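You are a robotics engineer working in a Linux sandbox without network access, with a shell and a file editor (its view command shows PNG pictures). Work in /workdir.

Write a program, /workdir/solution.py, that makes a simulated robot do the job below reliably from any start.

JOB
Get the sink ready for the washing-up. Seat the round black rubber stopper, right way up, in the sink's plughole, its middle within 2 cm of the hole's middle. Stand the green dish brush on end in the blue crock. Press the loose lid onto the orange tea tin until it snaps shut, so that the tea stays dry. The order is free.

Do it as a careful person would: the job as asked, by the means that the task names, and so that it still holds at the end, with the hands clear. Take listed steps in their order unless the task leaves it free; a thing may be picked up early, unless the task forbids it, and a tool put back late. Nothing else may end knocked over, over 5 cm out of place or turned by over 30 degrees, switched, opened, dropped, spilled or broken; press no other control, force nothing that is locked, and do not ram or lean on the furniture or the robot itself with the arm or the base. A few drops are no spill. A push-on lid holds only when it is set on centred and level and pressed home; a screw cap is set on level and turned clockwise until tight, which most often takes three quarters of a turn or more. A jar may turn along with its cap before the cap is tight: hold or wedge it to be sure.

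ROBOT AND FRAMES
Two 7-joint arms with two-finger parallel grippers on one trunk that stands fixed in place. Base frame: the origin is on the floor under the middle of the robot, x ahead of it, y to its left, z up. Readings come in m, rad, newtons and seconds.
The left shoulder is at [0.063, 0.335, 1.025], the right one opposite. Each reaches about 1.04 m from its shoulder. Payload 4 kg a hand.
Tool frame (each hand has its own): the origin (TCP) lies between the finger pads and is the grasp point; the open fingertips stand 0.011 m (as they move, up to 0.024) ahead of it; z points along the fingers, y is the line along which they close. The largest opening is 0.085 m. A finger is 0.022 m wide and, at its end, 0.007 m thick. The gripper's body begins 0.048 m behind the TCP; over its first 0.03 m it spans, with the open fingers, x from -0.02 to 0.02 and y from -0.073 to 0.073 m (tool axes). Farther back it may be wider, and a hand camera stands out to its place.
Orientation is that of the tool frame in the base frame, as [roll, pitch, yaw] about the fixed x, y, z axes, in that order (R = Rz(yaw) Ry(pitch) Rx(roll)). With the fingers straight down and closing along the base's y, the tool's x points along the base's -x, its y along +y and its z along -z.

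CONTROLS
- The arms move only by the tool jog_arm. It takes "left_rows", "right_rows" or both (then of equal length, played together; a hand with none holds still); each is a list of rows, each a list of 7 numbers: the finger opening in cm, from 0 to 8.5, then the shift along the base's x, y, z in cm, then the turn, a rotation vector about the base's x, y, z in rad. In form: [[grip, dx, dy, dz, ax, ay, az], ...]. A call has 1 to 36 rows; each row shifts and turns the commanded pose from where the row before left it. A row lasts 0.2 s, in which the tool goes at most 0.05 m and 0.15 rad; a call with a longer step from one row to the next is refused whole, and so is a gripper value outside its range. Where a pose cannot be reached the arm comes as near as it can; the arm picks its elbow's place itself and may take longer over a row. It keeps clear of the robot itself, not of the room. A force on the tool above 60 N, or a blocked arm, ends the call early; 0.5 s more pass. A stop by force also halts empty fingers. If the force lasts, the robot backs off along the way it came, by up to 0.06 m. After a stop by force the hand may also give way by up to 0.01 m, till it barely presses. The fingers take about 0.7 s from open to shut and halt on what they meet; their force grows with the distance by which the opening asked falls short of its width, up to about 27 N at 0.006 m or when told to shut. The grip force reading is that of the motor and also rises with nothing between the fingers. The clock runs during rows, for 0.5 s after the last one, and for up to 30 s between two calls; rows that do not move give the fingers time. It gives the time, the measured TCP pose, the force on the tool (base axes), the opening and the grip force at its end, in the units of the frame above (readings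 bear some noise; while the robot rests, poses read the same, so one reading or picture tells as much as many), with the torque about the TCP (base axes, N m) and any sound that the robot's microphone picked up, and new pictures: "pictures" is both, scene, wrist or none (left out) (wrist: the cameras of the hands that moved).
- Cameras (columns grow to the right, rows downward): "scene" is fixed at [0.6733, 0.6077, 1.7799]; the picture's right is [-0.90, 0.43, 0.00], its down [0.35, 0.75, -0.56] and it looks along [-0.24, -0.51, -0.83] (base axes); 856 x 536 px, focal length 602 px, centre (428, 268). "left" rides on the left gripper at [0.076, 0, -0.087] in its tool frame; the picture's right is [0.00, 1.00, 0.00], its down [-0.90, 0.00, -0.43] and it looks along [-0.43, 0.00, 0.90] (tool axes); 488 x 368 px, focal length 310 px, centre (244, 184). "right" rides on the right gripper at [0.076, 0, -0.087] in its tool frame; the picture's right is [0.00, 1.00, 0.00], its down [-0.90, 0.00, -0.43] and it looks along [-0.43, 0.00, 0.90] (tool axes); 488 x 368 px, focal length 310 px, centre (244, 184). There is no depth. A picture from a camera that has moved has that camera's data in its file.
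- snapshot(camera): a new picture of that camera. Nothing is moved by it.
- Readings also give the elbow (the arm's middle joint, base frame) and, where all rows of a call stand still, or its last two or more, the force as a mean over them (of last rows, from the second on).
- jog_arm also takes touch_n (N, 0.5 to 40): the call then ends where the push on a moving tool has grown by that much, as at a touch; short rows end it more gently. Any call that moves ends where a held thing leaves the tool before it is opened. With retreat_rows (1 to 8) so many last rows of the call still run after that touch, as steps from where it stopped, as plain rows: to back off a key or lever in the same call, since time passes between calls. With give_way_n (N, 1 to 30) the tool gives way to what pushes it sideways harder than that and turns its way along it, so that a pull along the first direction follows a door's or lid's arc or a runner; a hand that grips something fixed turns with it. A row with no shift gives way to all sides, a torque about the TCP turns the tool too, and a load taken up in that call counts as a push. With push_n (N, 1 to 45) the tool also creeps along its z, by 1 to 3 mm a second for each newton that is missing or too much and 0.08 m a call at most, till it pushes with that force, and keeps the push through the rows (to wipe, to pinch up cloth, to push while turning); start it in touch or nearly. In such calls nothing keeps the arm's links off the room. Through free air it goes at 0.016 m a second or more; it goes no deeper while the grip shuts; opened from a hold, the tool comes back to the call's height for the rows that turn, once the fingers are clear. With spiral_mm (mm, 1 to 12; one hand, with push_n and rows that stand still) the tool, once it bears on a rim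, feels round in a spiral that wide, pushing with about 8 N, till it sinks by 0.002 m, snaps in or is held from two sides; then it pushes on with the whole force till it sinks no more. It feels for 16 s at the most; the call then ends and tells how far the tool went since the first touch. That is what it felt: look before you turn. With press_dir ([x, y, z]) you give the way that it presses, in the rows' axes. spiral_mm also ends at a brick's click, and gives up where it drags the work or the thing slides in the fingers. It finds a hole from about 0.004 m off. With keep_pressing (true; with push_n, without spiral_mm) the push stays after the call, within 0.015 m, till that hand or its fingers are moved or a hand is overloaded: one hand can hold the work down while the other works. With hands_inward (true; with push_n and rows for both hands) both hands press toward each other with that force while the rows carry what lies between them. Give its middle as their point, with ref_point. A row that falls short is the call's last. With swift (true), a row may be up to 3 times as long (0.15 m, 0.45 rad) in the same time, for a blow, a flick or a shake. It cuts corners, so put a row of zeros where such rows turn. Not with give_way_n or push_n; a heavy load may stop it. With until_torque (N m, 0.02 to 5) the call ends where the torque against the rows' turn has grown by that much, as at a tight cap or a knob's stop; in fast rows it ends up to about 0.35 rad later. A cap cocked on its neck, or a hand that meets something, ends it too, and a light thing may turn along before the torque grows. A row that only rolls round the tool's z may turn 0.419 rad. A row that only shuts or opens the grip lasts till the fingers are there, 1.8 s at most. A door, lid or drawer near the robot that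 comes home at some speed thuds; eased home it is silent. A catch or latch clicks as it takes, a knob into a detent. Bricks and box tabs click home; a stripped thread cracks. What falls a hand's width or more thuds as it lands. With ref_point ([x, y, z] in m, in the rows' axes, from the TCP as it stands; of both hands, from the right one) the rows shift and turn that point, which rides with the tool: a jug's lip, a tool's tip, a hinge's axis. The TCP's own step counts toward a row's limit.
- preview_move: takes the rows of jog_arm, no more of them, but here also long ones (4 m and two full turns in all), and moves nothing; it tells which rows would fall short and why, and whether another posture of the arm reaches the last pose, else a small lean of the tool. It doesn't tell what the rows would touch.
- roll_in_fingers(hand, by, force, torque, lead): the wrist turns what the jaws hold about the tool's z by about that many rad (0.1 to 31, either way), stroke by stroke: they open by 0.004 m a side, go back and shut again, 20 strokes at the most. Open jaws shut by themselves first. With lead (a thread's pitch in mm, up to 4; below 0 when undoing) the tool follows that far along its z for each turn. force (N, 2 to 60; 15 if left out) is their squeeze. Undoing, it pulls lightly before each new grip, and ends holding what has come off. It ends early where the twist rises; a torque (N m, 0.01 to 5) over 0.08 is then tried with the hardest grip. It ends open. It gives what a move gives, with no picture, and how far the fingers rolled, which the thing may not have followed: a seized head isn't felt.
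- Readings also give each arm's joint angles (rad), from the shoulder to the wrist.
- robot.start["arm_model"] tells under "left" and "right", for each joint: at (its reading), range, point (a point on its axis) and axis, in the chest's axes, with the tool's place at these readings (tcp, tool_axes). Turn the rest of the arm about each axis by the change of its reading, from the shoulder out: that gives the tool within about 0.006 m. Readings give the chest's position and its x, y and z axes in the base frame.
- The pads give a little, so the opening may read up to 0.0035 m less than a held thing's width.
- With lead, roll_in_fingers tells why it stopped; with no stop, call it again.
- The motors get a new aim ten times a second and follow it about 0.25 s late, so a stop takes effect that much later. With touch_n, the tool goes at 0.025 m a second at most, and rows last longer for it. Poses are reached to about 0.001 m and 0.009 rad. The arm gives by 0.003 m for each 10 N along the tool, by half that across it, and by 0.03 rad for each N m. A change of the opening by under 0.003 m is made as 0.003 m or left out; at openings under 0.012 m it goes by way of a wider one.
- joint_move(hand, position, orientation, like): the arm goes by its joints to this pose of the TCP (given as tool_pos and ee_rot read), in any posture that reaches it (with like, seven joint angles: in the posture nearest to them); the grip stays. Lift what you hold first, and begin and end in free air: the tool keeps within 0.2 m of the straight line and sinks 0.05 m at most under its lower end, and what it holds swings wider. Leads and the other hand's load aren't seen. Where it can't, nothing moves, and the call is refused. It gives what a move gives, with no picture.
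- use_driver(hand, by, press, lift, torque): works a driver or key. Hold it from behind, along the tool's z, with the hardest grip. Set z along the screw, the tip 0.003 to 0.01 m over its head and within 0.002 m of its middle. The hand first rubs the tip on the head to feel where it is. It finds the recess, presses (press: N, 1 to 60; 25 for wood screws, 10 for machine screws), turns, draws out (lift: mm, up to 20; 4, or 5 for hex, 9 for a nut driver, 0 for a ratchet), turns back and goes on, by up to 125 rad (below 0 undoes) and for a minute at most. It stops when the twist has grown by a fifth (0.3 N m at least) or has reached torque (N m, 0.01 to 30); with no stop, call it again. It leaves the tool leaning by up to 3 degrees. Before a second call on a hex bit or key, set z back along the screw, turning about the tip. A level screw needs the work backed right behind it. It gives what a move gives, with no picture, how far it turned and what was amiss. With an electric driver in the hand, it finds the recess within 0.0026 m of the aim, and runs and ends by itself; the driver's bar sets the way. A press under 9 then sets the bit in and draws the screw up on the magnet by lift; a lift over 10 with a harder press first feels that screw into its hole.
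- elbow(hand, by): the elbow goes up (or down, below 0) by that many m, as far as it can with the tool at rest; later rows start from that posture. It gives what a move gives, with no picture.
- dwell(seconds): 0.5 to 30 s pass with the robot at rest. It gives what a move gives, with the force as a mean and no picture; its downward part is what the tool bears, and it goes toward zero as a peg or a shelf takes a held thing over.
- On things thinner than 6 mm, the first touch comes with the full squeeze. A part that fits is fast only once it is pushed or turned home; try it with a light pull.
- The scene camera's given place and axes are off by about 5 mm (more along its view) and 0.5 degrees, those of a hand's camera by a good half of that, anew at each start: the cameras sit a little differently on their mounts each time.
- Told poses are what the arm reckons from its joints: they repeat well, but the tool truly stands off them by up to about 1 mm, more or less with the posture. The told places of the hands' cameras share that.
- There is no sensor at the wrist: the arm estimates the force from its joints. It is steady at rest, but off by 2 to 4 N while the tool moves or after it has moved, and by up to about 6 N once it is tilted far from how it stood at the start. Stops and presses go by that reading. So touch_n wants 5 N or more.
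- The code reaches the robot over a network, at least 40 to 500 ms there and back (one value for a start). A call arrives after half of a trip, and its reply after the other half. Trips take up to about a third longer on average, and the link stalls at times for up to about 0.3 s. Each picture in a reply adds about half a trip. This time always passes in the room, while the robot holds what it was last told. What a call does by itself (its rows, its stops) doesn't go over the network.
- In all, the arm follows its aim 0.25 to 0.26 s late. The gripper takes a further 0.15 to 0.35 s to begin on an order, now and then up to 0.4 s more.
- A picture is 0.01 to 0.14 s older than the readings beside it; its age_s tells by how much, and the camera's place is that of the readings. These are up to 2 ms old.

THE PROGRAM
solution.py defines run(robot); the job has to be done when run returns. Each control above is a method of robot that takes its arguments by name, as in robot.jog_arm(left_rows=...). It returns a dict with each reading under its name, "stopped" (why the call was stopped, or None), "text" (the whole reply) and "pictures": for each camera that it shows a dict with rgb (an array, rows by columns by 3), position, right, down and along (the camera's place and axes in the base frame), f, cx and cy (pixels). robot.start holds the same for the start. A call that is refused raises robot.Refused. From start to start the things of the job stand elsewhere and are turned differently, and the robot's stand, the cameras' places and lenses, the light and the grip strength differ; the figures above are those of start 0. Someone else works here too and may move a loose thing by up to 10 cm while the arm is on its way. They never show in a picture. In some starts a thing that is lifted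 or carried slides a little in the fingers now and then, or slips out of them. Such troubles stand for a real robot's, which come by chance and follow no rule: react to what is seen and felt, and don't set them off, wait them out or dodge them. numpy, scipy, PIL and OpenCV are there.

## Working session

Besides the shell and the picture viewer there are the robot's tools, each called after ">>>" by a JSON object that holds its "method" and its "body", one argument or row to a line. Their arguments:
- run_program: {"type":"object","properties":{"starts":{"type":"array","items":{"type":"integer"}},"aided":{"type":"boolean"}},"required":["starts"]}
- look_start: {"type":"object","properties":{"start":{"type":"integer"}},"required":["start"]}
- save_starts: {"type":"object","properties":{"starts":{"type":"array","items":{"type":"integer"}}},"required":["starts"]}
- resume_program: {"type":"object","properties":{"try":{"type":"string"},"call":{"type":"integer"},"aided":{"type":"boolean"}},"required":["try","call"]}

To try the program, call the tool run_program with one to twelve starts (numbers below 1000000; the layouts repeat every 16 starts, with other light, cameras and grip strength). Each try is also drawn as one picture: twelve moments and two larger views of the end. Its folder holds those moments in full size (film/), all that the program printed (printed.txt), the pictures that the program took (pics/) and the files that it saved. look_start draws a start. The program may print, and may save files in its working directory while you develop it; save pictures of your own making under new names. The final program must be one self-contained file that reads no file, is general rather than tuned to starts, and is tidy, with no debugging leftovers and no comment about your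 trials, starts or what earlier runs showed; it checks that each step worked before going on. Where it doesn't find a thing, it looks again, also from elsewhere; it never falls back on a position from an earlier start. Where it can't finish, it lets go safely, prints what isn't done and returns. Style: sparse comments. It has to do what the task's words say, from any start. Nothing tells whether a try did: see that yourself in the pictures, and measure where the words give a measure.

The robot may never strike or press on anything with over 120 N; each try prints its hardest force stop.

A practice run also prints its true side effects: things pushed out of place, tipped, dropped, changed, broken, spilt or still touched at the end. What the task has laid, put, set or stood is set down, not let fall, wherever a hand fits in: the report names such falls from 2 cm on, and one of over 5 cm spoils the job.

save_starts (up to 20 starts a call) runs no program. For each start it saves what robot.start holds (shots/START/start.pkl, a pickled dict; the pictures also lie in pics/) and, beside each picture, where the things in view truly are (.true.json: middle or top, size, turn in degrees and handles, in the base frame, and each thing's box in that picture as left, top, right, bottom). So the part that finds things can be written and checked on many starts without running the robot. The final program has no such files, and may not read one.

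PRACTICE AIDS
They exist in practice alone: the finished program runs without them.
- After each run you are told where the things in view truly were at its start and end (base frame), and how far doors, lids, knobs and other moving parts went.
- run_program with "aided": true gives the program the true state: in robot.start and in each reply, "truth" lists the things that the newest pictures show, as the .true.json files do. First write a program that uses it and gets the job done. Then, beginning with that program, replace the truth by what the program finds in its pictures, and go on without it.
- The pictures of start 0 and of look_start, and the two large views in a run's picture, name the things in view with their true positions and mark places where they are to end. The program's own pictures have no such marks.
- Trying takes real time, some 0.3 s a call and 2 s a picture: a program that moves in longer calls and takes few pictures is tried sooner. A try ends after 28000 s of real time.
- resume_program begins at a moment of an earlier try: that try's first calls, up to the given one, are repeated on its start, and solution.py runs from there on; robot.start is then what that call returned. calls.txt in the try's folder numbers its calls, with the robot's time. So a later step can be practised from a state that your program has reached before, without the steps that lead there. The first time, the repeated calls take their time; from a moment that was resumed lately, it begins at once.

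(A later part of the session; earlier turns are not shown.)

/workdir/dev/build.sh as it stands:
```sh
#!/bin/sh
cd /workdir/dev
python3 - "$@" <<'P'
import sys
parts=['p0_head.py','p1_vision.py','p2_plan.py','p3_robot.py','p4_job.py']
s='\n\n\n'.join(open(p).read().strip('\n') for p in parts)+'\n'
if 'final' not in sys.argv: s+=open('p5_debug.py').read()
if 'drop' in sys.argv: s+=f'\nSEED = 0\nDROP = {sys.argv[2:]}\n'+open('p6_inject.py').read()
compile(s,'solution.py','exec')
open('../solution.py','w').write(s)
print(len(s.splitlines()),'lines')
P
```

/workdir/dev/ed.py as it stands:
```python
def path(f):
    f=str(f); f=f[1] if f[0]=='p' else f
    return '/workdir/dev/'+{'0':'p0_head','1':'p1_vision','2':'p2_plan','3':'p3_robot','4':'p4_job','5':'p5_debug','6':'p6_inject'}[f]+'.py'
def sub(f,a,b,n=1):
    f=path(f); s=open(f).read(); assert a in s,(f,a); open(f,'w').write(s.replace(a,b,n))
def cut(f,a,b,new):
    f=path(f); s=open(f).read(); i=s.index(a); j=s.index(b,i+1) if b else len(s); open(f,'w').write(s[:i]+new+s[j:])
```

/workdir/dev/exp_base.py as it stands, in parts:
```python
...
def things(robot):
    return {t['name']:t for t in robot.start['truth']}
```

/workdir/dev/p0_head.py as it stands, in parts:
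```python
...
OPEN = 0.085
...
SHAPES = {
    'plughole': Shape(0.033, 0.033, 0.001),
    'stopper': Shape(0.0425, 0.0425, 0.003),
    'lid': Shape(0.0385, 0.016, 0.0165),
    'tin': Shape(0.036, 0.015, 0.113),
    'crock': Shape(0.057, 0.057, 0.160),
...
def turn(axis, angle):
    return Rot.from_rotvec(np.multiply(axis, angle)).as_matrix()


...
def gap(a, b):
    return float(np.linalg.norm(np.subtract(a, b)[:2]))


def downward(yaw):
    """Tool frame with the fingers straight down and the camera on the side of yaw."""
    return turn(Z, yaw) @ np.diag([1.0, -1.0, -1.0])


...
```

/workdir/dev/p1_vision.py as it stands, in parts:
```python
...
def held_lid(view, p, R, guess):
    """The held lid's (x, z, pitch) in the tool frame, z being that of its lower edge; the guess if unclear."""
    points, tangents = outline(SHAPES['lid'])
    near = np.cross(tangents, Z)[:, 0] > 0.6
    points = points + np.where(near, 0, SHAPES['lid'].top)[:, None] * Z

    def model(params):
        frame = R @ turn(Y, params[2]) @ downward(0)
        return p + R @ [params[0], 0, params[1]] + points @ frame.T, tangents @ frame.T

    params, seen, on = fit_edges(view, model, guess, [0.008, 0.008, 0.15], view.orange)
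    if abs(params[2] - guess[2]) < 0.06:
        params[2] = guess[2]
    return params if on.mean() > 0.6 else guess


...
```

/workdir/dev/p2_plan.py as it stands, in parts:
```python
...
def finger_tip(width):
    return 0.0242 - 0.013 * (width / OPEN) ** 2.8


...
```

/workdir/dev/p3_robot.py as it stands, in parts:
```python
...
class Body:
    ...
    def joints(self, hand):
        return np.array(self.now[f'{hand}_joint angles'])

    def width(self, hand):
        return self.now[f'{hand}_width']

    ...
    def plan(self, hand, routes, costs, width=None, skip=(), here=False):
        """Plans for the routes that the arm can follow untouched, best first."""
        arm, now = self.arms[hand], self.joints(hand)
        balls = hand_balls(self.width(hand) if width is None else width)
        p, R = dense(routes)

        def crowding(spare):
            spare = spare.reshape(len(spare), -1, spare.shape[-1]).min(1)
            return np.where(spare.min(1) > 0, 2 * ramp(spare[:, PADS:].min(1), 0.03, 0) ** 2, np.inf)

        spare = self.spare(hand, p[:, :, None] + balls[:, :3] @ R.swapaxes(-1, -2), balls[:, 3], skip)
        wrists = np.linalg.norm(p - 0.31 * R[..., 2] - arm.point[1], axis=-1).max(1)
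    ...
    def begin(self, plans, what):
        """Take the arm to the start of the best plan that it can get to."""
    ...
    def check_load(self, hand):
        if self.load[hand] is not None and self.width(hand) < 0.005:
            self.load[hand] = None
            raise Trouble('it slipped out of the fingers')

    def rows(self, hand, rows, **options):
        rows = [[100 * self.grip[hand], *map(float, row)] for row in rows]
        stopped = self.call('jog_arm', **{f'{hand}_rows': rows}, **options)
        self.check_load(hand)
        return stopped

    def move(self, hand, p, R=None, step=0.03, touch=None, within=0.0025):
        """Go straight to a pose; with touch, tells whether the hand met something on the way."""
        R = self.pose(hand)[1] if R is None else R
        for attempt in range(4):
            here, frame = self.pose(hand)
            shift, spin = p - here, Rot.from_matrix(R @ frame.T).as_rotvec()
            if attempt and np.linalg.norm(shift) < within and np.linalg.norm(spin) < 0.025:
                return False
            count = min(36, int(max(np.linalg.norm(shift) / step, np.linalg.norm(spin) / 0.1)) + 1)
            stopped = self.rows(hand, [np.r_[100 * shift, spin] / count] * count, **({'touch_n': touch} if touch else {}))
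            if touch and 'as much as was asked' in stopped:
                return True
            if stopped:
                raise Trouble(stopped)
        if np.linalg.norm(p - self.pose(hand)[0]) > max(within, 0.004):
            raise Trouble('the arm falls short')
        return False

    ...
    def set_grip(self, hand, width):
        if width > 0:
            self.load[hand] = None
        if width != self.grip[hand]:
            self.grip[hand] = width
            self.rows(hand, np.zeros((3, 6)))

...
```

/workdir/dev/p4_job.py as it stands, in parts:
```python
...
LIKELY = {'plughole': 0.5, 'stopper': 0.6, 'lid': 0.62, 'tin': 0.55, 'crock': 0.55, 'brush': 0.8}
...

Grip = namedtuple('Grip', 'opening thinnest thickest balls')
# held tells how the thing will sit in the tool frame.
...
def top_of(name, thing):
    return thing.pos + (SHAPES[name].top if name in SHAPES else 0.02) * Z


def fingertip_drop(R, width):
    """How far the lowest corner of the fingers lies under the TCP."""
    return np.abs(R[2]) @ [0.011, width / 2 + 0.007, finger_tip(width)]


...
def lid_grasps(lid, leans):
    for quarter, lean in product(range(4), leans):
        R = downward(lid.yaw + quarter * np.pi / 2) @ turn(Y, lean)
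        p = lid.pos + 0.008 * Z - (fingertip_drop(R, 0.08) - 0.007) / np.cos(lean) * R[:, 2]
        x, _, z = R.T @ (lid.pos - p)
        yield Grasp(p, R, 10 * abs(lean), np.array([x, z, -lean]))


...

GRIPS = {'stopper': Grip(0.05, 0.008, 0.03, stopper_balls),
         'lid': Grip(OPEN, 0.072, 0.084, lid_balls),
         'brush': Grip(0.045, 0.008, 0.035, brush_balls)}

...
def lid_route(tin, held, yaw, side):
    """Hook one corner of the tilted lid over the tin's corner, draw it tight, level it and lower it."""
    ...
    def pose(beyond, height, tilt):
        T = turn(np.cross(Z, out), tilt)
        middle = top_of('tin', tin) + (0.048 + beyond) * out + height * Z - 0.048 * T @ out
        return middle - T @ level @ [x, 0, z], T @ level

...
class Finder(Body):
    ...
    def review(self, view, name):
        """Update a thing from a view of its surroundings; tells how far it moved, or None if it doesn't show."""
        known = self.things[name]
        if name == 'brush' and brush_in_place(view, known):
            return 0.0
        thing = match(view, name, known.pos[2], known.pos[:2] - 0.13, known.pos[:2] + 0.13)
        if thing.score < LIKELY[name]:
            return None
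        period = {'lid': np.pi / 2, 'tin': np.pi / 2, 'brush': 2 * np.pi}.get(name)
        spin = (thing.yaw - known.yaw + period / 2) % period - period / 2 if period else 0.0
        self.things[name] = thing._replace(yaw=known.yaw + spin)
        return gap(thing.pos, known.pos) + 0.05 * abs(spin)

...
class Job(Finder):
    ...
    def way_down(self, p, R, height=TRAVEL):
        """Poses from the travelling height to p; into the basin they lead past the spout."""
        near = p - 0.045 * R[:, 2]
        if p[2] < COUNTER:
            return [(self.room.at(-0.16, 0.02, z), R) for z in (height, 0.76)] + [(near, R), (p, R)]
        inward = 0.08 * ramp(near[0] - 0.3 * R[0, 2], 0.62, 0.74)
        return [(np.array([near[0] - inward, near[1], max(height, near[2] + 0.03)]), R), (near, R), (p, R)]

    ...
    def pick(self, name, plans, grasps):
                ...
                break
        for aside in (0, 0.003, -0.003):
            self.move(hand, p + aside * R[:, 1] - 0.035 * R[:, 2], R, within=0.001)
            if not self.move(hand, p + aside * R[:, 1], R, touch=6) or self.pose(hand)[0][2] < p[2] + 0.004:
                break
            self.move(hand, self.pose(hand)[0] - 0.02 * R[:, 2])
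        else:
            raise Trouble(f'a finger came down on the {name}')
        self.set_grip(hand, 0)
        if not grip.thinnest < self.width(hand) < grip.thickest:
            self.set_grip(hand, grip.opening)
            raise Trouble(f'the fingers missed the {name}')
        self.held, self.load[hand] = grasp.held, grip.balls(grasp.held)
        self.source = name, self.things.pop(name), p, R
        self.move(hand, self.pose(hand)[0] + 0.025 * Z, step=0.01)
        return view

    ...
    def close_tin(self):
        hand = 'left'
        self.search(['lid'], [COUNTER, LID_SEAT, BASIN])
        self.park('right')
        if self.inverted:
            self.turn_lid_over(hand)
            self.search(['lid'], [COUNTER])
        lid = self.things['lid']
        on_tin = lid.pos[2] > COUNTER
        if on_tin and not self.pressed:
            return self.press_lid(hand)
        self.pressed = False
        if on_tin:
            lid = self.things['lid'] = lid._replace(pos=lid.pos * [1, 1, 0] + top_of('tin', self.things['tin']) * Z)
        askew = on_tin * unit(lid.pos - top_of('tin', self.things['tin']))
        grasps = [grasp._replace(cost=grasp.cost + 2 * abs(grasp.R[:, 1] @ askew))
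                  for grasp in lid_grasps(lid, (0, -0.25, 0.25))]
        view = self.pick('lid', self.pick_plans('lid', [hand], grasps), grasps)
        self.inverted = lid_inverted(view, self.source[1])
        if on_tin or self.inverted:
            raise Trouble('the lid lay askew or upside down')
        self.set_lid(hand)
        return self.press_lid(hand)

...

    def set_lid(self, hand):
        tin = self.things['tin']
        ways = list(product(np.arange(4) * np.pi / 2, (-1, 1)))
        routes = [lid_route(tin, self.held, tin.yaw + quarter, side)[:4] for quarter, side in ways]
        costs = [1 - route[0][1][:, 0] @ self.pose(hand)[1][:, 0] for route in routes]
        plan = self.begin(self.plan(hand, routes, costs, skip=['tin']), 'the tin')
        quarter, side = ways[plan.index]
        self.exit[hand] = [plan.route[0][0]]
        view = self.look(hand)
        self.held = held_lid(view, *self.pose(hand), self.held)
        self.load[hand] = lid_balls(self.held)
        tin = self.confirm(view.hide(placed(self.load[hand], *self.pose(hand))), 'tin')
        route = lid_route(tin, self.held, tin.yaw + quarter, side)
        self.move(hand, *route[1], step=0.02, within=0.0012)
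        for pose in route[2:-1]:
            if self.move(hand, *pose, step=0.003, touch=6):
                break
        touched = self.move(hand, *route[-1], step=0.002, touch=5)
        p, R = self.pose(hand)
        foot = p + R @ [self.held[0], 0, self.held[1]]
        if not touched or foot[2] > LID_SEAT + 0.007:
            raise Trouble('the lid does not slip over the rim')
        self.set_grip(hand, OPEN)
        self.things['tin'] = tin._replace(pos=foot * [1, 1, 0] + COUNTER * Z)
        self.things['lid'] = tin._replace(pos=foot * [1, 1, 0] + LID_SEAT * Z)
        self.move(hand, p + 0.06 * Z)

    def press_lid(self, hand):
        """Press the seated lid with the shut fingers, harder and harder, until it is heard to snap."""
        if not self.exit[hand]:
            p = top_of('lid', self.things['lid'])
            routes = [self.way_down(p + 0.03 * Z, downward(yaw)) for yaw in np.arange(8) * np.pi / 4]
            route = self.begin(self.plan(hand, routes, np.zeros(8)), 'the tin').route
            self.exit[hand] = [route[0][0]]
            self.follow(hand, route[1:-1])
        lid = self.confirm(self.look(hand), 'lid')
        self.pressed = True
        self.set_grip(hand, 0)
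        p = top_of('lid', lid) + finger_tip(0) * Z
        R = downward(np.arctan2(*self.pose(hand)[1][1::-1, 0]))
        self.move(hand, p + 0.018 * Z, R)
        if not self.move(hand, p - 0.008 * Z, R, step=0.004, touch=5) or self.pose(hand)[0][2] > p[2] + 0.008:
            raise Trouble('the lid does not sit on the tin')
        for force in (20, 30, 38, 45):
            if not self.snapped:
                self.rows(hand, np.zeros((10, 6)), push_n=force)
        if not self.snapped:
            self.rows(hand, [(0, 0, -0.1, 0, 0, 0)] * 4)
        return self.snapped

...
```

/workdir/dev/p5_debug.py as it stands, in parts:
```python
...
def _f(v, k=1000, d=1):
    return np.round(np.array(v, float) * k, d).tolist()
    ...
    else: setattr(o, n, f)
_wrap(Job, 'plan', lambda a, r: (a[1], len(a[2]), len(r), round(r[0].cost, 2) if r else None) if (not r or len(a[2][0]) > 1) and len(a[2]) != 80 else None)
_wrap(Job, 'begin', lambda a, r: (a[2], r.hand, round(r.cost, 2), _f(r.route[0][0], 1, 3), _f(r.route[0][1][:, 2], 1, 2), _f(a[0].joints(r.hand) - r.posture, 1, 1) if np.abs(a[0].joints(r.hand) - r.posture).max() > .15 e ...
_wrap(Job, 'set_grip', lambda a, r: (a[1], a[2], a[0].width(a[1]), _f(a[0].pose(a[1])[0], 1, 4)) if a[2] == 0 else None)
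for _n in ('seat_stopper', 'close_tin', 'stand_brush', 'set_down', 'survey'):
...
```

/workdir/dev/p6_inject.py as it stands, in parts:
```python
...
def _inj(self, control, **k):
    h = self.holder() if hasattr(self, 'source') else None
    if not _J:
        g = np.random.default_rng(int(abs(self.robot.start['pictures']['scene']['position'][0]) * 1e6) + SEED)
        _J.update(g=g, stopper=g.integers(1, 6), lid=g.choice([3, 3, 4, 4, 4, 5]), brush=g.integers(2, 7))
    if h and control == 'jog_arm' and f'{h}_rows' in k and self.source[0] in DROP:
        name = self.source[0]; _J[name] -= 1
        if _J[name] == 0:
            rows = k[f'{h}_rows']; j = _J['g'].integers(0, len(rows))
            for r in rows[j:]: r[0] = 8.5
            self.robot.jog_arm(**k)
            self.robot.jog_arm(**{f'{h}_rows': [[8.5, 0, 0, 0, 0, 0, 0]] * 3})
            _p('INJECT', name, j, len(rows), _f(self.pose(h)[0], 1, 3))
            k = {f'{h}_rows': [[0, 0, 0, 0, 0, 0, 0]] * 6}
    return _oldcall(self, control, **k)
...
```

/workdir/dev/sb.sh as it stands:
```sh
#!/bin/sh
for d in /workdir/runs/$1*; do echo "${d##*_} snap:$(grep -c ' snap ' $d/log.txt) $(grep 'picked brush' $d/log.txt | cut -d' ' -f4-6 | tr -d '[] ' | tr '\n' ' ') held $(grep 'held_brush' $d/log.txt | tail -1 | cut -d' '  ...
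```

View /workdir/view/m.png

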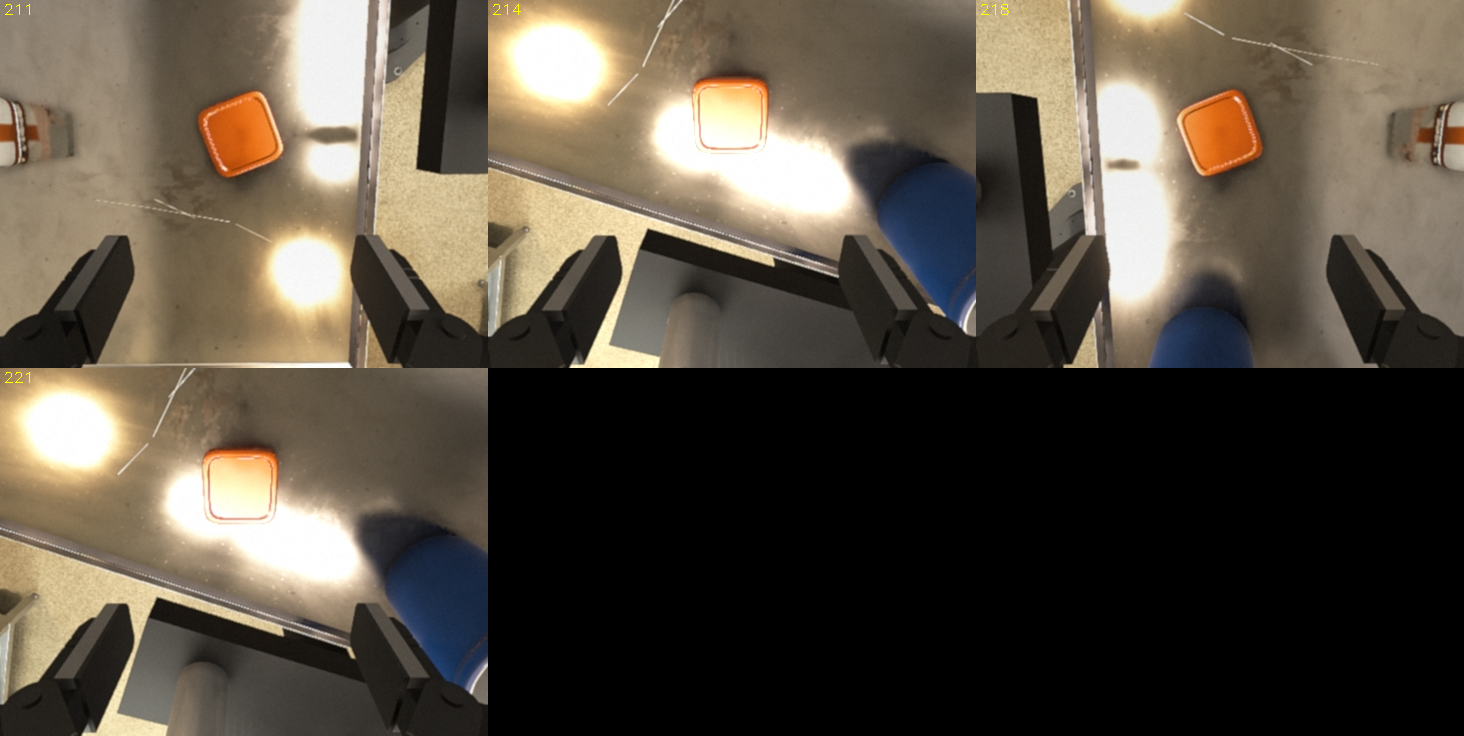

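```bash
cd /workdir/dev && cat > /tmp/e.py <<'E'
import sys; sys.path.insert(0,'/workdir/dev')
from ed import *
sub(1,'''    near = np.cross(tangents, Z)[:, 0] > 0.6
    points = points + np.where(near, 0, SHAPES['lid'].top)[:, None] * Z

    def model(params):
        frame = R @ turn(Y, params[2]) @ downward(0)
        return p + R @ [params[0], 0, params[1]] + points @ frame.T, tangents @ frame.T
''','''
    def model(params):
        frame, foot = R @ turn(Y, params[2]) @ downward(0), p + R @ [params[0], 0, params[1]]
        facing = (((view.eye - foot) @ frame - points) * np.cross(tangents, Z)).sum(1) > 0.005
        return foot + (points + np.outer(~facing, SHAPES['lid'].top * Z)) @ frame.T, tangents @ frame.T
''')
sub(3,"self.width(hand) < 0.005:","self.width(hand) < self.grip[hand] + 0.005:")
sub(3,"        if width > 0:\n","        if width > self.grip[hand]:\n")
sub(4,"'opening thinnest thickest balls'","'opening squeeze thickest balls'")
sub(4,"Grip(0.05, 0.008, 0.03, stopper_balls)","Grip(0.05, 0, 0.03, stopper_balls)")
sub(4,"Grip(OPEN, 0.072, 0.084, lid_balls)","Grip(OPEN, 0.066, 0.084, lid_balls)")
sub(4,"Grip(0.045, 0.008, 0.035, brush_balls)","Grip(0.045, 0, 0.035, brush_balls)")
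sub(4,'''        self.set_grip(hand, 0)
        if not grip.thinnest < self.width(hand) < grip.thickest:''','''        self.set_grip(hand, grip.squeeze)
        if not grip.squeeze + 0.008 < self.width(hand) < grip.thickest:''')
sub(4,'''        if thing.score < LIKELY[name]:
            return None
''','''        if thing.score < LIKELY[name]:
            return 0.0 if thing.score > 0.3 and gap(thing.pos, known.pos) < 0.007 else None
''')
sub(4,'''Grip = namedtuple(''','''# Ways to set the lid on: the quarter turn of the hand, and the side of the corner that is hooked first.
HOOKS = list(product(np.arange(4) * np.pi / 2, (-1, 1)))

Grip = namedtuple(''')
sub(4,'''        grasps = [grasp._replace(cost=grasp.cost + 2 * abs(grasp.R[:, 1] @ askew))
                  for grasp in lid_grasps(lid, (0, -0.25, 0.25))]''','''        grasps = [grasp._replace(cost=grasp.cost + 2 * abs(grasp.R[:, 1] @ askew))
                  for grasp in lid_grasps(lid, (0, -0.25, 0.25)) if self.tin_plans(hand, grasp.held)]''')
cut(4,'''    def set_lid(self, hand):''','''        self.exit[hand] = [plan.route[0][0]]''','''    def tin_plans(self, hand, held):
        tin = self.things['tin']
        routes = [lid_route(tin, held, tin.yaw + quarter, side)[:4] for quarter, side in HOOKS]
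        costs = [1 - route[0][1][:, 0] @ self.pose(hand)[1][:, 0] for route in routes]
        return self.plan(hand, routes, costs, OPEN, ['tin', 'lid'])

    def set_lid(self, hand):
        plan = self.begin(self.tin_plans(hand, self.held), 'the tin')
        quarter, side = HOOKS[plan.index]
''')
sub(4,'''            routes = [self.way_down(p + 0.03 * Z, downward(yaw)) for yaw in np.arange(8) * np.pi / 4]
            route = self.begin(self.plan(hand, routes, np.zeros(8)), 'the tin').route''','''            ways = list(product(np.arange(8) * np.pi / 4, (0, 0.25)))
            routes = [self.way_down(p + 0.03 * Z, downward(yaw) @ turn(Y, lean)) for yaw, lean in ways]
            route = self.begin(self.plan(hand, routes, [10 * lean for _, lean in ways]), 'the tin').route''')
sub(4,'''        p = top_of('lid', lid) + finger_tip(0) * Z
        R = downward(np.arctan2(*self.pose(hand)[1][1::-1, 0]))
''','''        R = self.pose(hand)[1]
        p = top_of('lid', lid) + fingertip_drop(R, 0) * Z
''')
sub(4,"self.rows(hand, np.zeros((10, 6)), push_n=force)","self.rows(hand, np.zeros((10, 6)), push_n=force, press_dir=[0, 0, -1])")
sub(3,'''        arm, now = self.arms[hand], self.joints(hand)
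''','''        if not routes:
            return []
        arm, now = self.arms[hand], self.joints(hand)
''')
sub(5,"_f(a[0].pose(a[1])[0], 1, 4)) if a[2] == 0 else None)","_f(a[0].pose(a[1])[0], 1, 4), a[0].now[a[1] + '_gripper_force']) if a[2] in (0, 0.066) else None)")
sub(5,"and len(a[2]) != 80 else None","and len(a[2]) not in (80, 8) else None")
sub(6,"k = {f'{h}_rows': [[0, 0, 0, 0, 0, 0, 0]] * 6}","k = {f'{h}_rows': [[100 * self.grip[h], 0, 0, 0, 0, 0, 0]] * 6}")
E
python3 /tmp/e.py && sed -n '/def close_tin/,/def crock_plans/p' p4_job.py
```

```text
    def close_tin(self):
        hand = 'left'
        self.search(['lid'], [COUNTER, LID_SEAT, BASIN])
        self.park('right')
        if self.inverted:
            self.turn_lid_over(hand)
            self.search(['lid'], [COUNTER])
        lid = self.things['lid']
        on_tin = lid.pos[2] > COUNTER
        if on_tin and not self.pressed:
            return self.press_lid(hand)
        self.pressed = False
        if on_tin:
            lid = self.things['lid'] = lid._replace(pos=lid.pos * [1, 1, 0] + top_of('tin', self.things['tin']) * Z)
        askew = on_tin * unit(lid.pos - top_of('tin', self.things['tin']))
        grasps = [grasp._replace(cost=grasp.cost + 2 * abs(grasp.R[:, 1] @ askew))
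                  for grasp in lid_grasps(lid, (0, -0.25, 0.25)) if self.tin_plans(hand, grasp.held)]
        view = self.pick('lid', self.pick_plans('lid', [hand], grasps), grasps)
        self.inverted = lid_inverted(view, self.source[1])
        if on_tin or self.inverted:
            raise Trouble('the lid lay askew or upside down')
        self.set_lid(hand)
        return self.press_lid(hand)

    def turn_lid_over(self, hand):
        """Take the lid with the hand leaning one way, and lean it the other way so that it tips off its edge."""
        self.inverted = False
        grasps = list(lid_grasps(self.things['lid'], [1.05]))
        self.pick('lid', self.pick_plans('lid', [hand], grasps), grasps)
        name, lid, _, R = self.source
        R = R @ turn(Y, -2.0)
        self.source = name, lid, lid.pos + self.overhang(hand, R) * Z, R
        self.set_down()

    def tin_plans(self, hand, held):
        tin = self.things['tin']
        routes = [lid_route(tin, held, tin.yaw + quarter, side)[:4] for quarter, side in HOOKS]
        costs = [1 - route[0][1][:, 0] @ self.pose(hand)[1][:, 0] for route in routes]
        return self.plan(hand, routes, costs, OPEN, ['tin', 'lid'])

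    def set_lid(self, hand):
        plan = self.begin(self.tin_plans(hand, self.held), 'the tin')
        quarter, side = HOOKS[plan.index]
        self.exit[hand] = [plan.route[0][0]]
        view = self.look(hand)
        self.held = held_lid(view, *self.pose(hand), self.held)
        self.load[hand] = lid_balls(self.held)
        tin = self.confirm(view.hide(placed(self.load[hand], *self.pose(hand))), 'tin')
        route = lid_route(tin, self.held, tin.yaw + quarter, side)
        self.move(hand, *route[1], step=0.02, within=0.0012)
        for pose in route[2:-1]:
            if self.move(hand, *pose, step=0.003, touch=6):
                break
        touched = self.move(hand, *route[-1], step=0.002, touch=5)
        p, R = self.pose(hand)
        foot = p + R @ [self.held[0], 0, self.held[1]]
        if not touched or foot[2] > LID_SEAT + 0.007:
            raise Trouble('the lid does not slip over the rim')
        self.set_grip(hand, OPEN)
        self.things['tin'] = tin._replace(pos=foot * [1, 1, 0] + COUNTER * Z)
        self.things['lid'] = tin._replace(pos=foot * [1, 1, 0] + LID_SEAT * Z)
        self.move(hand, p + 0.06 * Z)

    def press_lid(self, hand):
        """Press the seated lid with the shut fingers, harder and harder, until it is heard to snap."""
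        if not self.exit[hand]:
            p = top_of('lid', self.things['lid'])
            ways = list(product(np.arange(8) * np.pi / 4, (0, 0.25)))
            routes = [self.way_down(p + 0.03 * Z, downward(yaw) @ turn(Y, lean)) for yaw, lean in ways]
            route = self.begin(self.plan(hand, routes, [10 * lean for _, lean in ways]), 'the tin').route
            self.exit[hand] = [route[0][0]]
            self.follow(hand, route[1:-1])
        lid = self.confirm(self.look(hand), 'lid')
        self.pressed = True
        self.set_grip(hand, 0)
        R = self.pose(hand)[1]
        p = top_of('lid', lid) + fingertip_drop(R, 0) * Z
        self.move(hand, p + 0.018 * Z, R)
        if not self.move(hand, p - 0.008 * Z, R, step=0.004, touch=5) or self.pose(hand)[0][2] > p[2] + 0.008:
            raise Trouble('the lid does not sit on the tin')
        for force in (20, 30, 38, 45):
            if not self.snapped:
                self.rows(hand, np.zeros((10, 6)), push_n=force, press_dir=[0, 0, -1])
        if not self.snapped:
            self.rows(hand, [(0, 0, -0.1, 0, 0, 0)] * 4)
        return self.snapped

    def crock_plans(self, hand, held, here=False):
```

```bash
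cd /workdir/dev && python3 - <<'E'
from ed import *
sub(4,'''        grasps = [grasp._replace(cost=grasp.cost + 2 * abs(grasp.R[:, 1] @ askew))
                  for grasp in lid_grasps(lid, (0, -0.25, 0.25)) if self.tin_plans(hand, grasp.held)]''','''        grasps = [grasp._replace(cost=grasp.cost + then.cost + 2 * abs(grasp.R[:, 1] @ askew))
                  for grasp in lid_grasps(lid, (0, -0.25, 0.25)) for then in self.tin_plans(hand, grasp.held)[:1]]''')
s=open('build.sh').read()
s=s.replace("compile(s,","if 'lean' in sys.argv: s+='\\n_lg = lid_grasps\\nlid_grasps = lambda lid, leans: _lg(lid, [0.25] if len(leans) > 1 else leans)\\n'\ncompile(s,")
open('build.sh','w').write(s)
E
./build.sh lean; tail -3 ../solution.py
```

```text
1438 lines

_lg = lid_grasps
lid_grasps = lambda lid, leans: _lg(lid, [0.25] if len(leans) > 1 else leans)
```

>>> {"method": "run_program", "body": {
  "starts": [80,87,91,93],
  "aided": true
}}

```text
start 80: the program ran to its end; ended at 291 s after 115 calls; force stops 0; side effects: none; picture: runs/018_start80/film.png
truly, at the start (base frame, m): rubber sink stopper middle [0.47, -0.22, 0.627], turned -90.0 degrees; sink's plughole top [0.689, -0.337, 0.612], turned -90.0 degrees; dish brush middle [0.699, 0.24, 0.851], turned 76.0 degrees; utensil crock middle [0.377, 0.115, 0.912], turned -161.0 degrees; tea tin middle [0.591, 0.207, 0.888], turned 90.0 degrees; lid middle [0.53, 0.37, 0.841], turned -90.0 degrees
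truly, at the end (base frame, m): rubber sink stopper middle [0.687, -0.336, 0.628], turned -51.0 degrees; sink's plughole top [0.689, -0.337, 0.612], turned -90.0 degrees; dish brush middle [0.391, 0.086, 0.941], turned 116.0 degrees; utensil crock middle [0.377, 0.115, 0.912], turned -161.0 degrees; tea tin middle [0.595, 0.211, 0.888], turned 89.0 degrees
truly, parts that move: tap spout turns from 0 (shut) to -50 (open) degrees: 0 at the start, 0 to 0 on the way, 0 at the end; tap lever turns from 0 (shut) to 36 (open) degrees: -0 at the start, -0 to -0 on the way, -0 at the end; tap heat collar turns from 0 (shut) to 40 (open) degrees: 0 at the start, 0 to 0 on the way, 0 at the end
Trying again: the stopper is not where it was

start 87: the program ran to its end; ended at 288 s after 132 calls; force stops 0; side effects: none; picture: runs/018_start87/film.png
truly, at the start (base frame, m): rubber sink stopper middle [0.42, -0.27, 0.627], turned -90.0 degrees; sink's plughole top [0.639, -0.387, 0.612], turned -90.0 degrees; dish brush middle [0.739, 0.231, 0.851], turned 129.0 degrees; utensil crock middle [0.425, -0.034, 0.912], turned -50.0 degrees; tea tin middle [0.642, 0.077, 0.888], turned 86.0 degrees; lid middle [0.48, 0.32, 0.841], turned -90.0 degrees
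truly, at the end (base frame, m): rubber sink stopper middle [0.634, -0.385, 0.627], turned 165.0 degrees; sink's plughole top [0.639, -0.387, 0.612], turned -90.0 degrees; dish brush middle [0.394, -0.017, 0.943], turned -26.0 degrees; utensil crock middle [0.425, -0.034, 0.912], turned -50.0 degrees; tea tin middle [0.647, 0.08, 0.888], turned 86.0 degrees
truly, parts that move: tap spout turns from 0 (shut) to -50 (open) degrees: 0 at the start, 0 to 0 on the way, 0 at the end

start 91: the program ran to its end; ended at 318 s after 148 calls; force stops 0; side effects: none; picture: runs/018_start91/film.png
truly, at the start (base frame, m): rubber sink stopper middle [0.47, -0.22, 0.627], turned -90.0 degrees; sink's plughole top [0.689, -0.337, 0.612], turned -90.0 degrees; dish brush middle [0.824, 0.264, 0.851], turned 169.0 degrees; utensil crock middle [0.386, 0.147, 0.912], turned 45.0 degrees; tea tin middle [0.673, 0.417, 0.888], turned 170.0 degrees; lid middle [0.53, 0.37, 0.841], turned -90.0 degrees
truly, at the end (base frame, m): rubber sink stopper middle [0.69, -0.332, 0.627], turned -165.0 degrees; sink's plughole top [0.689, -0.337, 0.612], turned -90.0 degrees; dish brush middle [0.356, 0.128, 0.943], turned 27.0 degrees; utensil crock middle [0.386, 0.147, 0.912], turned 45.0 degrees; tea tin middle [0.668, 0.414, 0.888], turned 170.0 degrees
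truly, parts that move: tap spout turns from 0 (shut) to -50 (open) degrees: 0 at the start, 0 to 0 on the way, 0 at the end; tap lever turns from 0 (shut) to 36 (open) degrees: -0 at the start, -0 to -0 on the way, -0 at the end; tap heat collar turns from 0 (shut) to 40 (open) degrees: 0 at the start, 0 to 0 on the way, 0 at the end

start 93: the program ran to its end; ended at 482 s after 213 calls; force stops 0; side effects: none; picture: runs/018_start93/film.png
truly, at the start (base frame, m): rubber sink stopper middle [0.47, -0.27, 0.627], turned -90.0 degrees; sink's plughole top [0.689, -0.387, 0.612], turned -90.0 degrees; dish brush middle [0.782, 0.002, 0.851], turned -100.0 degrees; utensil crock middle [0.425, 0.142, 0.912], turned -66.0 degrees; tea tin middle [0.65, 0.392, 0.888], turned 98.0 degrees; lid middle [0.53, 0.32, 0.841], turned -90.0 degrees
truly, at the end (base frame, m): rubber sink stopper middle [0.687, -0.388, 0.63], turned 164.0 degrees; sink's plughole top [0.689, -0.387, 0.612], turned -90.0 degrees; dish brush middle [0.418, 0.117, 0.941], turned 57.0 degrees; utensil crock middle [0.425, 0.142, 0.912], turned -66.0 degrees; tea tin middle [0.646, 0.388, 0.888], turned 98.0 degrees
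truly, parts that move: tap spout turns from 0 (shut) to -50 (open) degrees: 0 at the start, 0 to 0 on the way, 0 at the end; tap lever turns from 0 (shut) to 36 (open) degrees: -0 at the start, -0 to -0 on the way, -0 at the end; tap heat collar turns from 0 (shut) to 40 (open) degrees: 0 at the start, 0 to 0 on the way, 0 at the end
Trying again: it slipped out of the fingers
Trying again: it slipped out of the fingers
```

```bash
cd /workdir && for s in 80 87 91 93; do echo == $s; grep -E "TROUBLE|SLID|inverted|lower|set_grip|held_lid|match tin|snap|picked" runs/018_start$s/log.txt | cut -c1-150; grep "T lid" runs/018_start$s/log.txt | tail -5; done; dev/sb.sh 018
```

```text
== 80
[2]   match tin 0.832 0.48 [0.539, -0.24] ([-51.9, -446.9], (3.0))
[2]   match tin 0.832 0.58 [0.356, 0.05] ([-234.9, -156.8], (-23.5))
[2]   match tin 0.832 0.84 [0.592, 0.206] ([1.4, -0.9], (-1.1))
[5]   match tin 0.832 0.88 [0.592, 0.208] ([0.8, 0.6], (0.5))
[15] seat_stopper TROUBLE the stopper is not where it was
[31] set_grip ('right', 0, 0.0156, [0.4908, -0.2926, 0.6451], 32.8) 0.0s
[32] picked stopper [0.0, 0.0, 34.0]
[38] lower -0.0012 0.0s
[57] set_grip ('left', 0.066, 0.0816, [0.53, 0.3724, 0.849], 32.8) 0.0s
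[58] picked lid [-2.0, 16.6, -250.0]
[58] lid_inverted False 0.0s
[62] held_lid ([-2.0, 16.6, -250.0], [-0.9, 16.6, -250.0], [0.9, 0.5, 8.0]) 0.0s
[62]   match tin 0.832 0.65 [0.591, 0.207] ([0.3, -0.1], (-1.6))
[71] set_grip ('left', 0, 0.0, [0.5941, 0.2131, 1.0082], 25.7) 0.0s
[75]    stop jog_arm  snap [0.595, 0.211, 0.9733] [-8.5, 3.4, 30.4]
[91] set_grip ('right', 0, 0.024, [0.6737, 0.1447, 0.8578], 32.7) 0.0s
[92] picked brush [[152.5, -0.0, 133.9], [805.8, -0.0, 592.2], [-8.1, -0.0, 8.7]]
[103] lower 0.0049 0.0s
[63]    T lid [0.585, 0.203, 0.976] -90.0 11
[64]    T lid [0.585, 0.202, 0.957] -91.0 11
[65]    T lid [0.593, 0.209, 0.957] -91.0 11
[66]    T lid [0.595, 0.211, 0.949] -91.0 0
[67]    T lid [0.595, 0.211, 0.94] -91.0 0
== 87
[2]   match tin 0.832 0.63 [0.668, -0.305] ([26.5, -382.0], (0.1))
[2]   match tin 0.832 0.51 [0.345, -0.198] ([-296.8, -275.4], (-11.8))
[2]   match tin 0.832 0.88 [0.643, 0.076] ([0.6, -0.9], (0.2))
[5]   match tin 0.832 0.92 [0.645, 0.079] ([3.1, 1.6], (0.8))
[21] set_grip ('right', 0, 0.0165, [0.4204, -0.2696, 0.6449], 25.3) 0.0s
[22] picked stopper [0.0, 0.0, 34.0]
[28] lower -0.0019 0.0s
[49] set_grip ('left', 0.066, 0.0815, [0.4809, 0.3217, 0.8486], 25.5) 0.0s
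[50] picked lid [-2.0, 16.6, -250.0]
[50] lid_inverted False 0.0s
[55] held_lid ([-2.0, 16.6, -250.0], [-2.5, 15.6, -250.0], [-0.5, -0.2, 6.9]) 0.0s
[55]   match tin 0.832 0.72 [0.643, 0.077] ([1.4, -0.1], (0.2))
[64] set_grip ('left', 0, 0.0, [0.6467, 0.082, 1.0083], 13.8) 0.0s
[67]    stop jog_arm  snap [0.6475, 0.08, 0.9732] [-5.0, 4.8, 20.2]
[85] set_grip ('left', 0, 0.0203, [0.736, 0.2376, 0.8595], 25.6) 0.0s
[86] picked brush [[104.5, -0.0, 60.5], [874.9, -0.0, 484.3], [0.0, 0.0, 0.0]]
[92] lower inf 0.0s
[110] set_grip ('right', 0, 0.0249, [0.4012, 0.2783, 0.8591], 26.0) 0.0s
[111] picked brush [[147.7, 0.0, 84.9], [905.9, 0.0, 423.5], [-6.2, 0.0, 10.2]]
[120] lower 0.0026 0.0s
[56]    T lid [0.637, 0.071, 0.976] -94.0 11
[57]    T lid [0.638, 0.071, 0.957] -93.0 11
[58]    T lid [0.645, 0.079, 0.957] -93.0 11
[59]    T lid [0.647, 0.081, 0.949] -94.0 0
[60]    T lid [0.647, 0.08, 0.94] -94.0 0
== 91
[9]   match tin 0.832 0.53 [0.32, -0.488] ([-352.6, -905.1], (8.4))
[9]   match tin 0.832 0.58 [0.709, -0.196] ([36.5, -613.4], (7.6))
[9]   match tin 0.832 0.91 [0.677, 0.419] ([4.1, 2.2], (0.8))
[14]   match tin 0.832 0.92 [0.672, 0.417] ([-0.6, -0.3], (-0.2))
[34] set_grip ('right', 0, 0.0151, [0.4707, -0.2188, 0.6455], 43.7) 0.0s
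[35] picked stopper [0.0, 0.0, 34.0]
[41] lower -0.0016 0.0s
[62] set_grip ('left', 0.066, 0.0817, [0.528, 0.3702, 0.8492], 43.6) 0.0s
[63] picked lid [-2.0, 16.6, -250.0]
[63] lid_inverted False 0.0s
[67] held_lid ([-2.0, 16.6, -250.0], [-2.4, 18.2, -250.0], [-0.1, 0.1, 8.1]) 0.0s
[67]   match tin 0.832 0.67 [0.672, 0.417] ([-0.9, -0.4], (0.5))
[76] set_grip ('left', 0, 0.0, [0.6662, 0.4156, 1.0084], 35.5) 0.0s
[79]    stop jog_arm  snap [0.6681, 0.4142, 0.973] [-7.0, -0.7, 19.8]
[97] set_grip ('left', 0, 0.0199, [0.8147, 0.2645, 0.8599], 44.4) 0.0s
[98] picked brush [[104.5, 0.0, 60.5], [874.9, 0.0, 484.3], [0.0, 0.0, 0.0]]
[104] lower inf 0.0s
[125] set_grip ('right', 0, 0.0248, [0.6368, 0.0642, 0.858], 44.1) 0.0s
[126] picked brush [[120.8, 0.0, 104.4], [800.8, 0.0, 598.9], [-8.1, 0.0, 8.7]]
[130] SLID brush [-5.0, -1.0, 2.0] tilt 90 z 1.145 after 8.5
[135] lower 0.0049 0.0s
[68]    T lid [0.68, 0.422, 0.979] -99.0 11
[69]    T lid [0.679, 0.421, 0.959] -99.0 11
[70]    T lid [0.671, 0.415, 0.96] -98.0 11
[71]    T lid [0.668, 0.414, 0.951] -100.0 0
[72]    T lid [0.668, 0.415, 0.94] -100.0 0
== 93
[3]   match tin 0.832 0.49 [0.544, -0.258] ([-106.0, -650.0], (-8.0))
[3]   match tin 0.832 0.59 [0.695, -0.25] ([44.9, -641.9], (-6.0))
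[3]   match tin 0.832 0.61 [0.653, 0.395] ([3.5, 2.6], (3.1))
[6]   match tin 0.832 0.85 [0.648, 0.392] ([-2.4, -0.0], (0.3))
[21] set_grip ('right', 0, 0.0168, [0.47, -0.271, 0.6455], 23.8) 0.0s
[22] picked stopper [0.0, 0.0, 34.0]
[28] lower 0.0025 0.0s
[48] set_grip ('left', 0.066, 0.0816, [0.5272, 0.3199, 0.8481], 23.4) 0.0s
[49] picked lid [-2.0, 16.6, -250.0]
[49] lid_inverted False 0.0s
[53] held_lid ([-2.0, 16.6, -250.0], [-2.2, 17.1, -329.5], [0.9, 0.1, 7.9]) 0.0s
[53]   match tin 0.832 0.7 [0.648, 0.391] ([-1.6, -1.1], (0.6))
[62] set_grip ('left', 0, 0.0, [0.6416, 0.3867, 1.0081], 12.8) 0.0s
[65]    stop jog_arm  snap [0.6461, 0.3877, 0.9735] [-5.8, -1.0, 19.6]
[83] set_grip ('right', 0, 0.0204, [0.7734, -0.006, 0.8589], 23.4) 0.0s
[84] picked brush [[90.9, -0.0, 80.2], [761.3, -0.0, 648.4], [0.0, 0.0, 0.0]]
[89] lower inf 0.0s
[110] set_grip ('left', 0, 0.0257, [0.7464, 0.0672, 0.8627], 23.7) 0.0s
[111] picked brush [[-136.1, 4.0, 83.2], [-902.1, 26.6, 430.7], [6.0, -3.0, 9.9]]
[113] SLID brush [135.0, -93.0, 85.0] tilt 102 z 0.848 after 2.6
[113] begin TROUBLE it slipped out of the fingers
[113] stand_brush TROUBLE it slipped out of the fingers
[134] set_grip ('left', 0, 0.0156, [0.7031, 0.1712, 0.8567], 23.2) 0.0s
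[135] picked brush [[-188.0, 0.0, 15.9], [-1000.0, 0.0, 0.0], [0.0, 0.0, -11.0]]
[142] lower inf 0.0s
[161] set_grip ('right', 0, 0.016, [0.5278, -0.0179, 0.8591], 24.0) 0.0s
[162] picked brush [[163.5, 0.0, 79.1], [939.4, 0.0, 342.9], [3.8, -0.0, -10.3]]
[163] SLID brush [-19.0, 1.0, 32.0] tilt 102 z 0.867 after 1.5
[164] SLID brush [-13.0, -4.0, 23.0] tilt 104 z 0.848 after 2.3
[164] begin TROUBLE it slipped out of the fingers
[164] stand_brush TROUBLE it slipped out of the fingers
[187] set_grip ('left', 0, 0.016, [0.5106, -0.0146, 0.8591], 23.4) 0.0s
[188] picked brush [[-147.7, 0.0, 84.9], [-905.9, 0.0, 423.5], [6.2, -0.0, 10.2]]
[202] lower -0.0059 0.0s
[54]    T lid [0.654, 0.399, 0.979] -81.0 8
[55]    T lid [0.653, 0.397, 0.959] -81.0 9
[56]    T lid [0.647, 0.389, 0.958] -81.0 9
[57]    T lid [0.646, 0.387, 0.95] -82.0 4
[58]    T lid [0.646, 0.388, 0.942] -82.0 2
start80 snap:1 152.5,-0.0,133.9,  held 149.2,-0.0,129.5, tilt 101 114 
start87 snap:1 104.5,-0.0,60.5, 147.7,0.0,84.9,  held 144.7,-0.0,79.1, tilt 100 110 
start91 snap:1 104.5,0.0,60.5, 120.8,0.0,104.4,  held 109.5,0.0,112.7, tilt 97 109 
[130] SLID brush [-5.0, -1.0, 2.0] tilt 90 z 1.145 after 8.5
start93 snap:1 90.9,-0.0,80.2, -136.1,4.0,83.2, -188.0,0.0,15.9, 163.5,0.0,79.1, -147.7,0.0,84.9,  held -151.4,0.0,96.7, tilt 100 106 
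[113] SLID brush [135.0, -93.0, 85.0] tilt 102 z 0.848 after 2.6
[163] SLID brush [-19.0, 1.0, 32.0] tilt 102 z 0.867 after 1.5
[164] SLID brush [-13.0, -4.0, 23.0] tilt 104 z 0.848 after 2.3
[195] REFUSED right [-0.18, -0.44, 0.31, 0.91, -0.04, 1.62, -1.17] [-0.02, -0.89, 0.34, 0.62, -0.08, 1.3, -1.4
[197] REFUSED right [-0.58, -0.64, 0.62, 1.02, -1.01, 1.6, -0.57] [0.23, -1.13, -0.05, 1.11, -0.1, 0.98, -0.91
```

```bash
cd /workdir/dev && ./build.sh
```

```text
1435 lines
```

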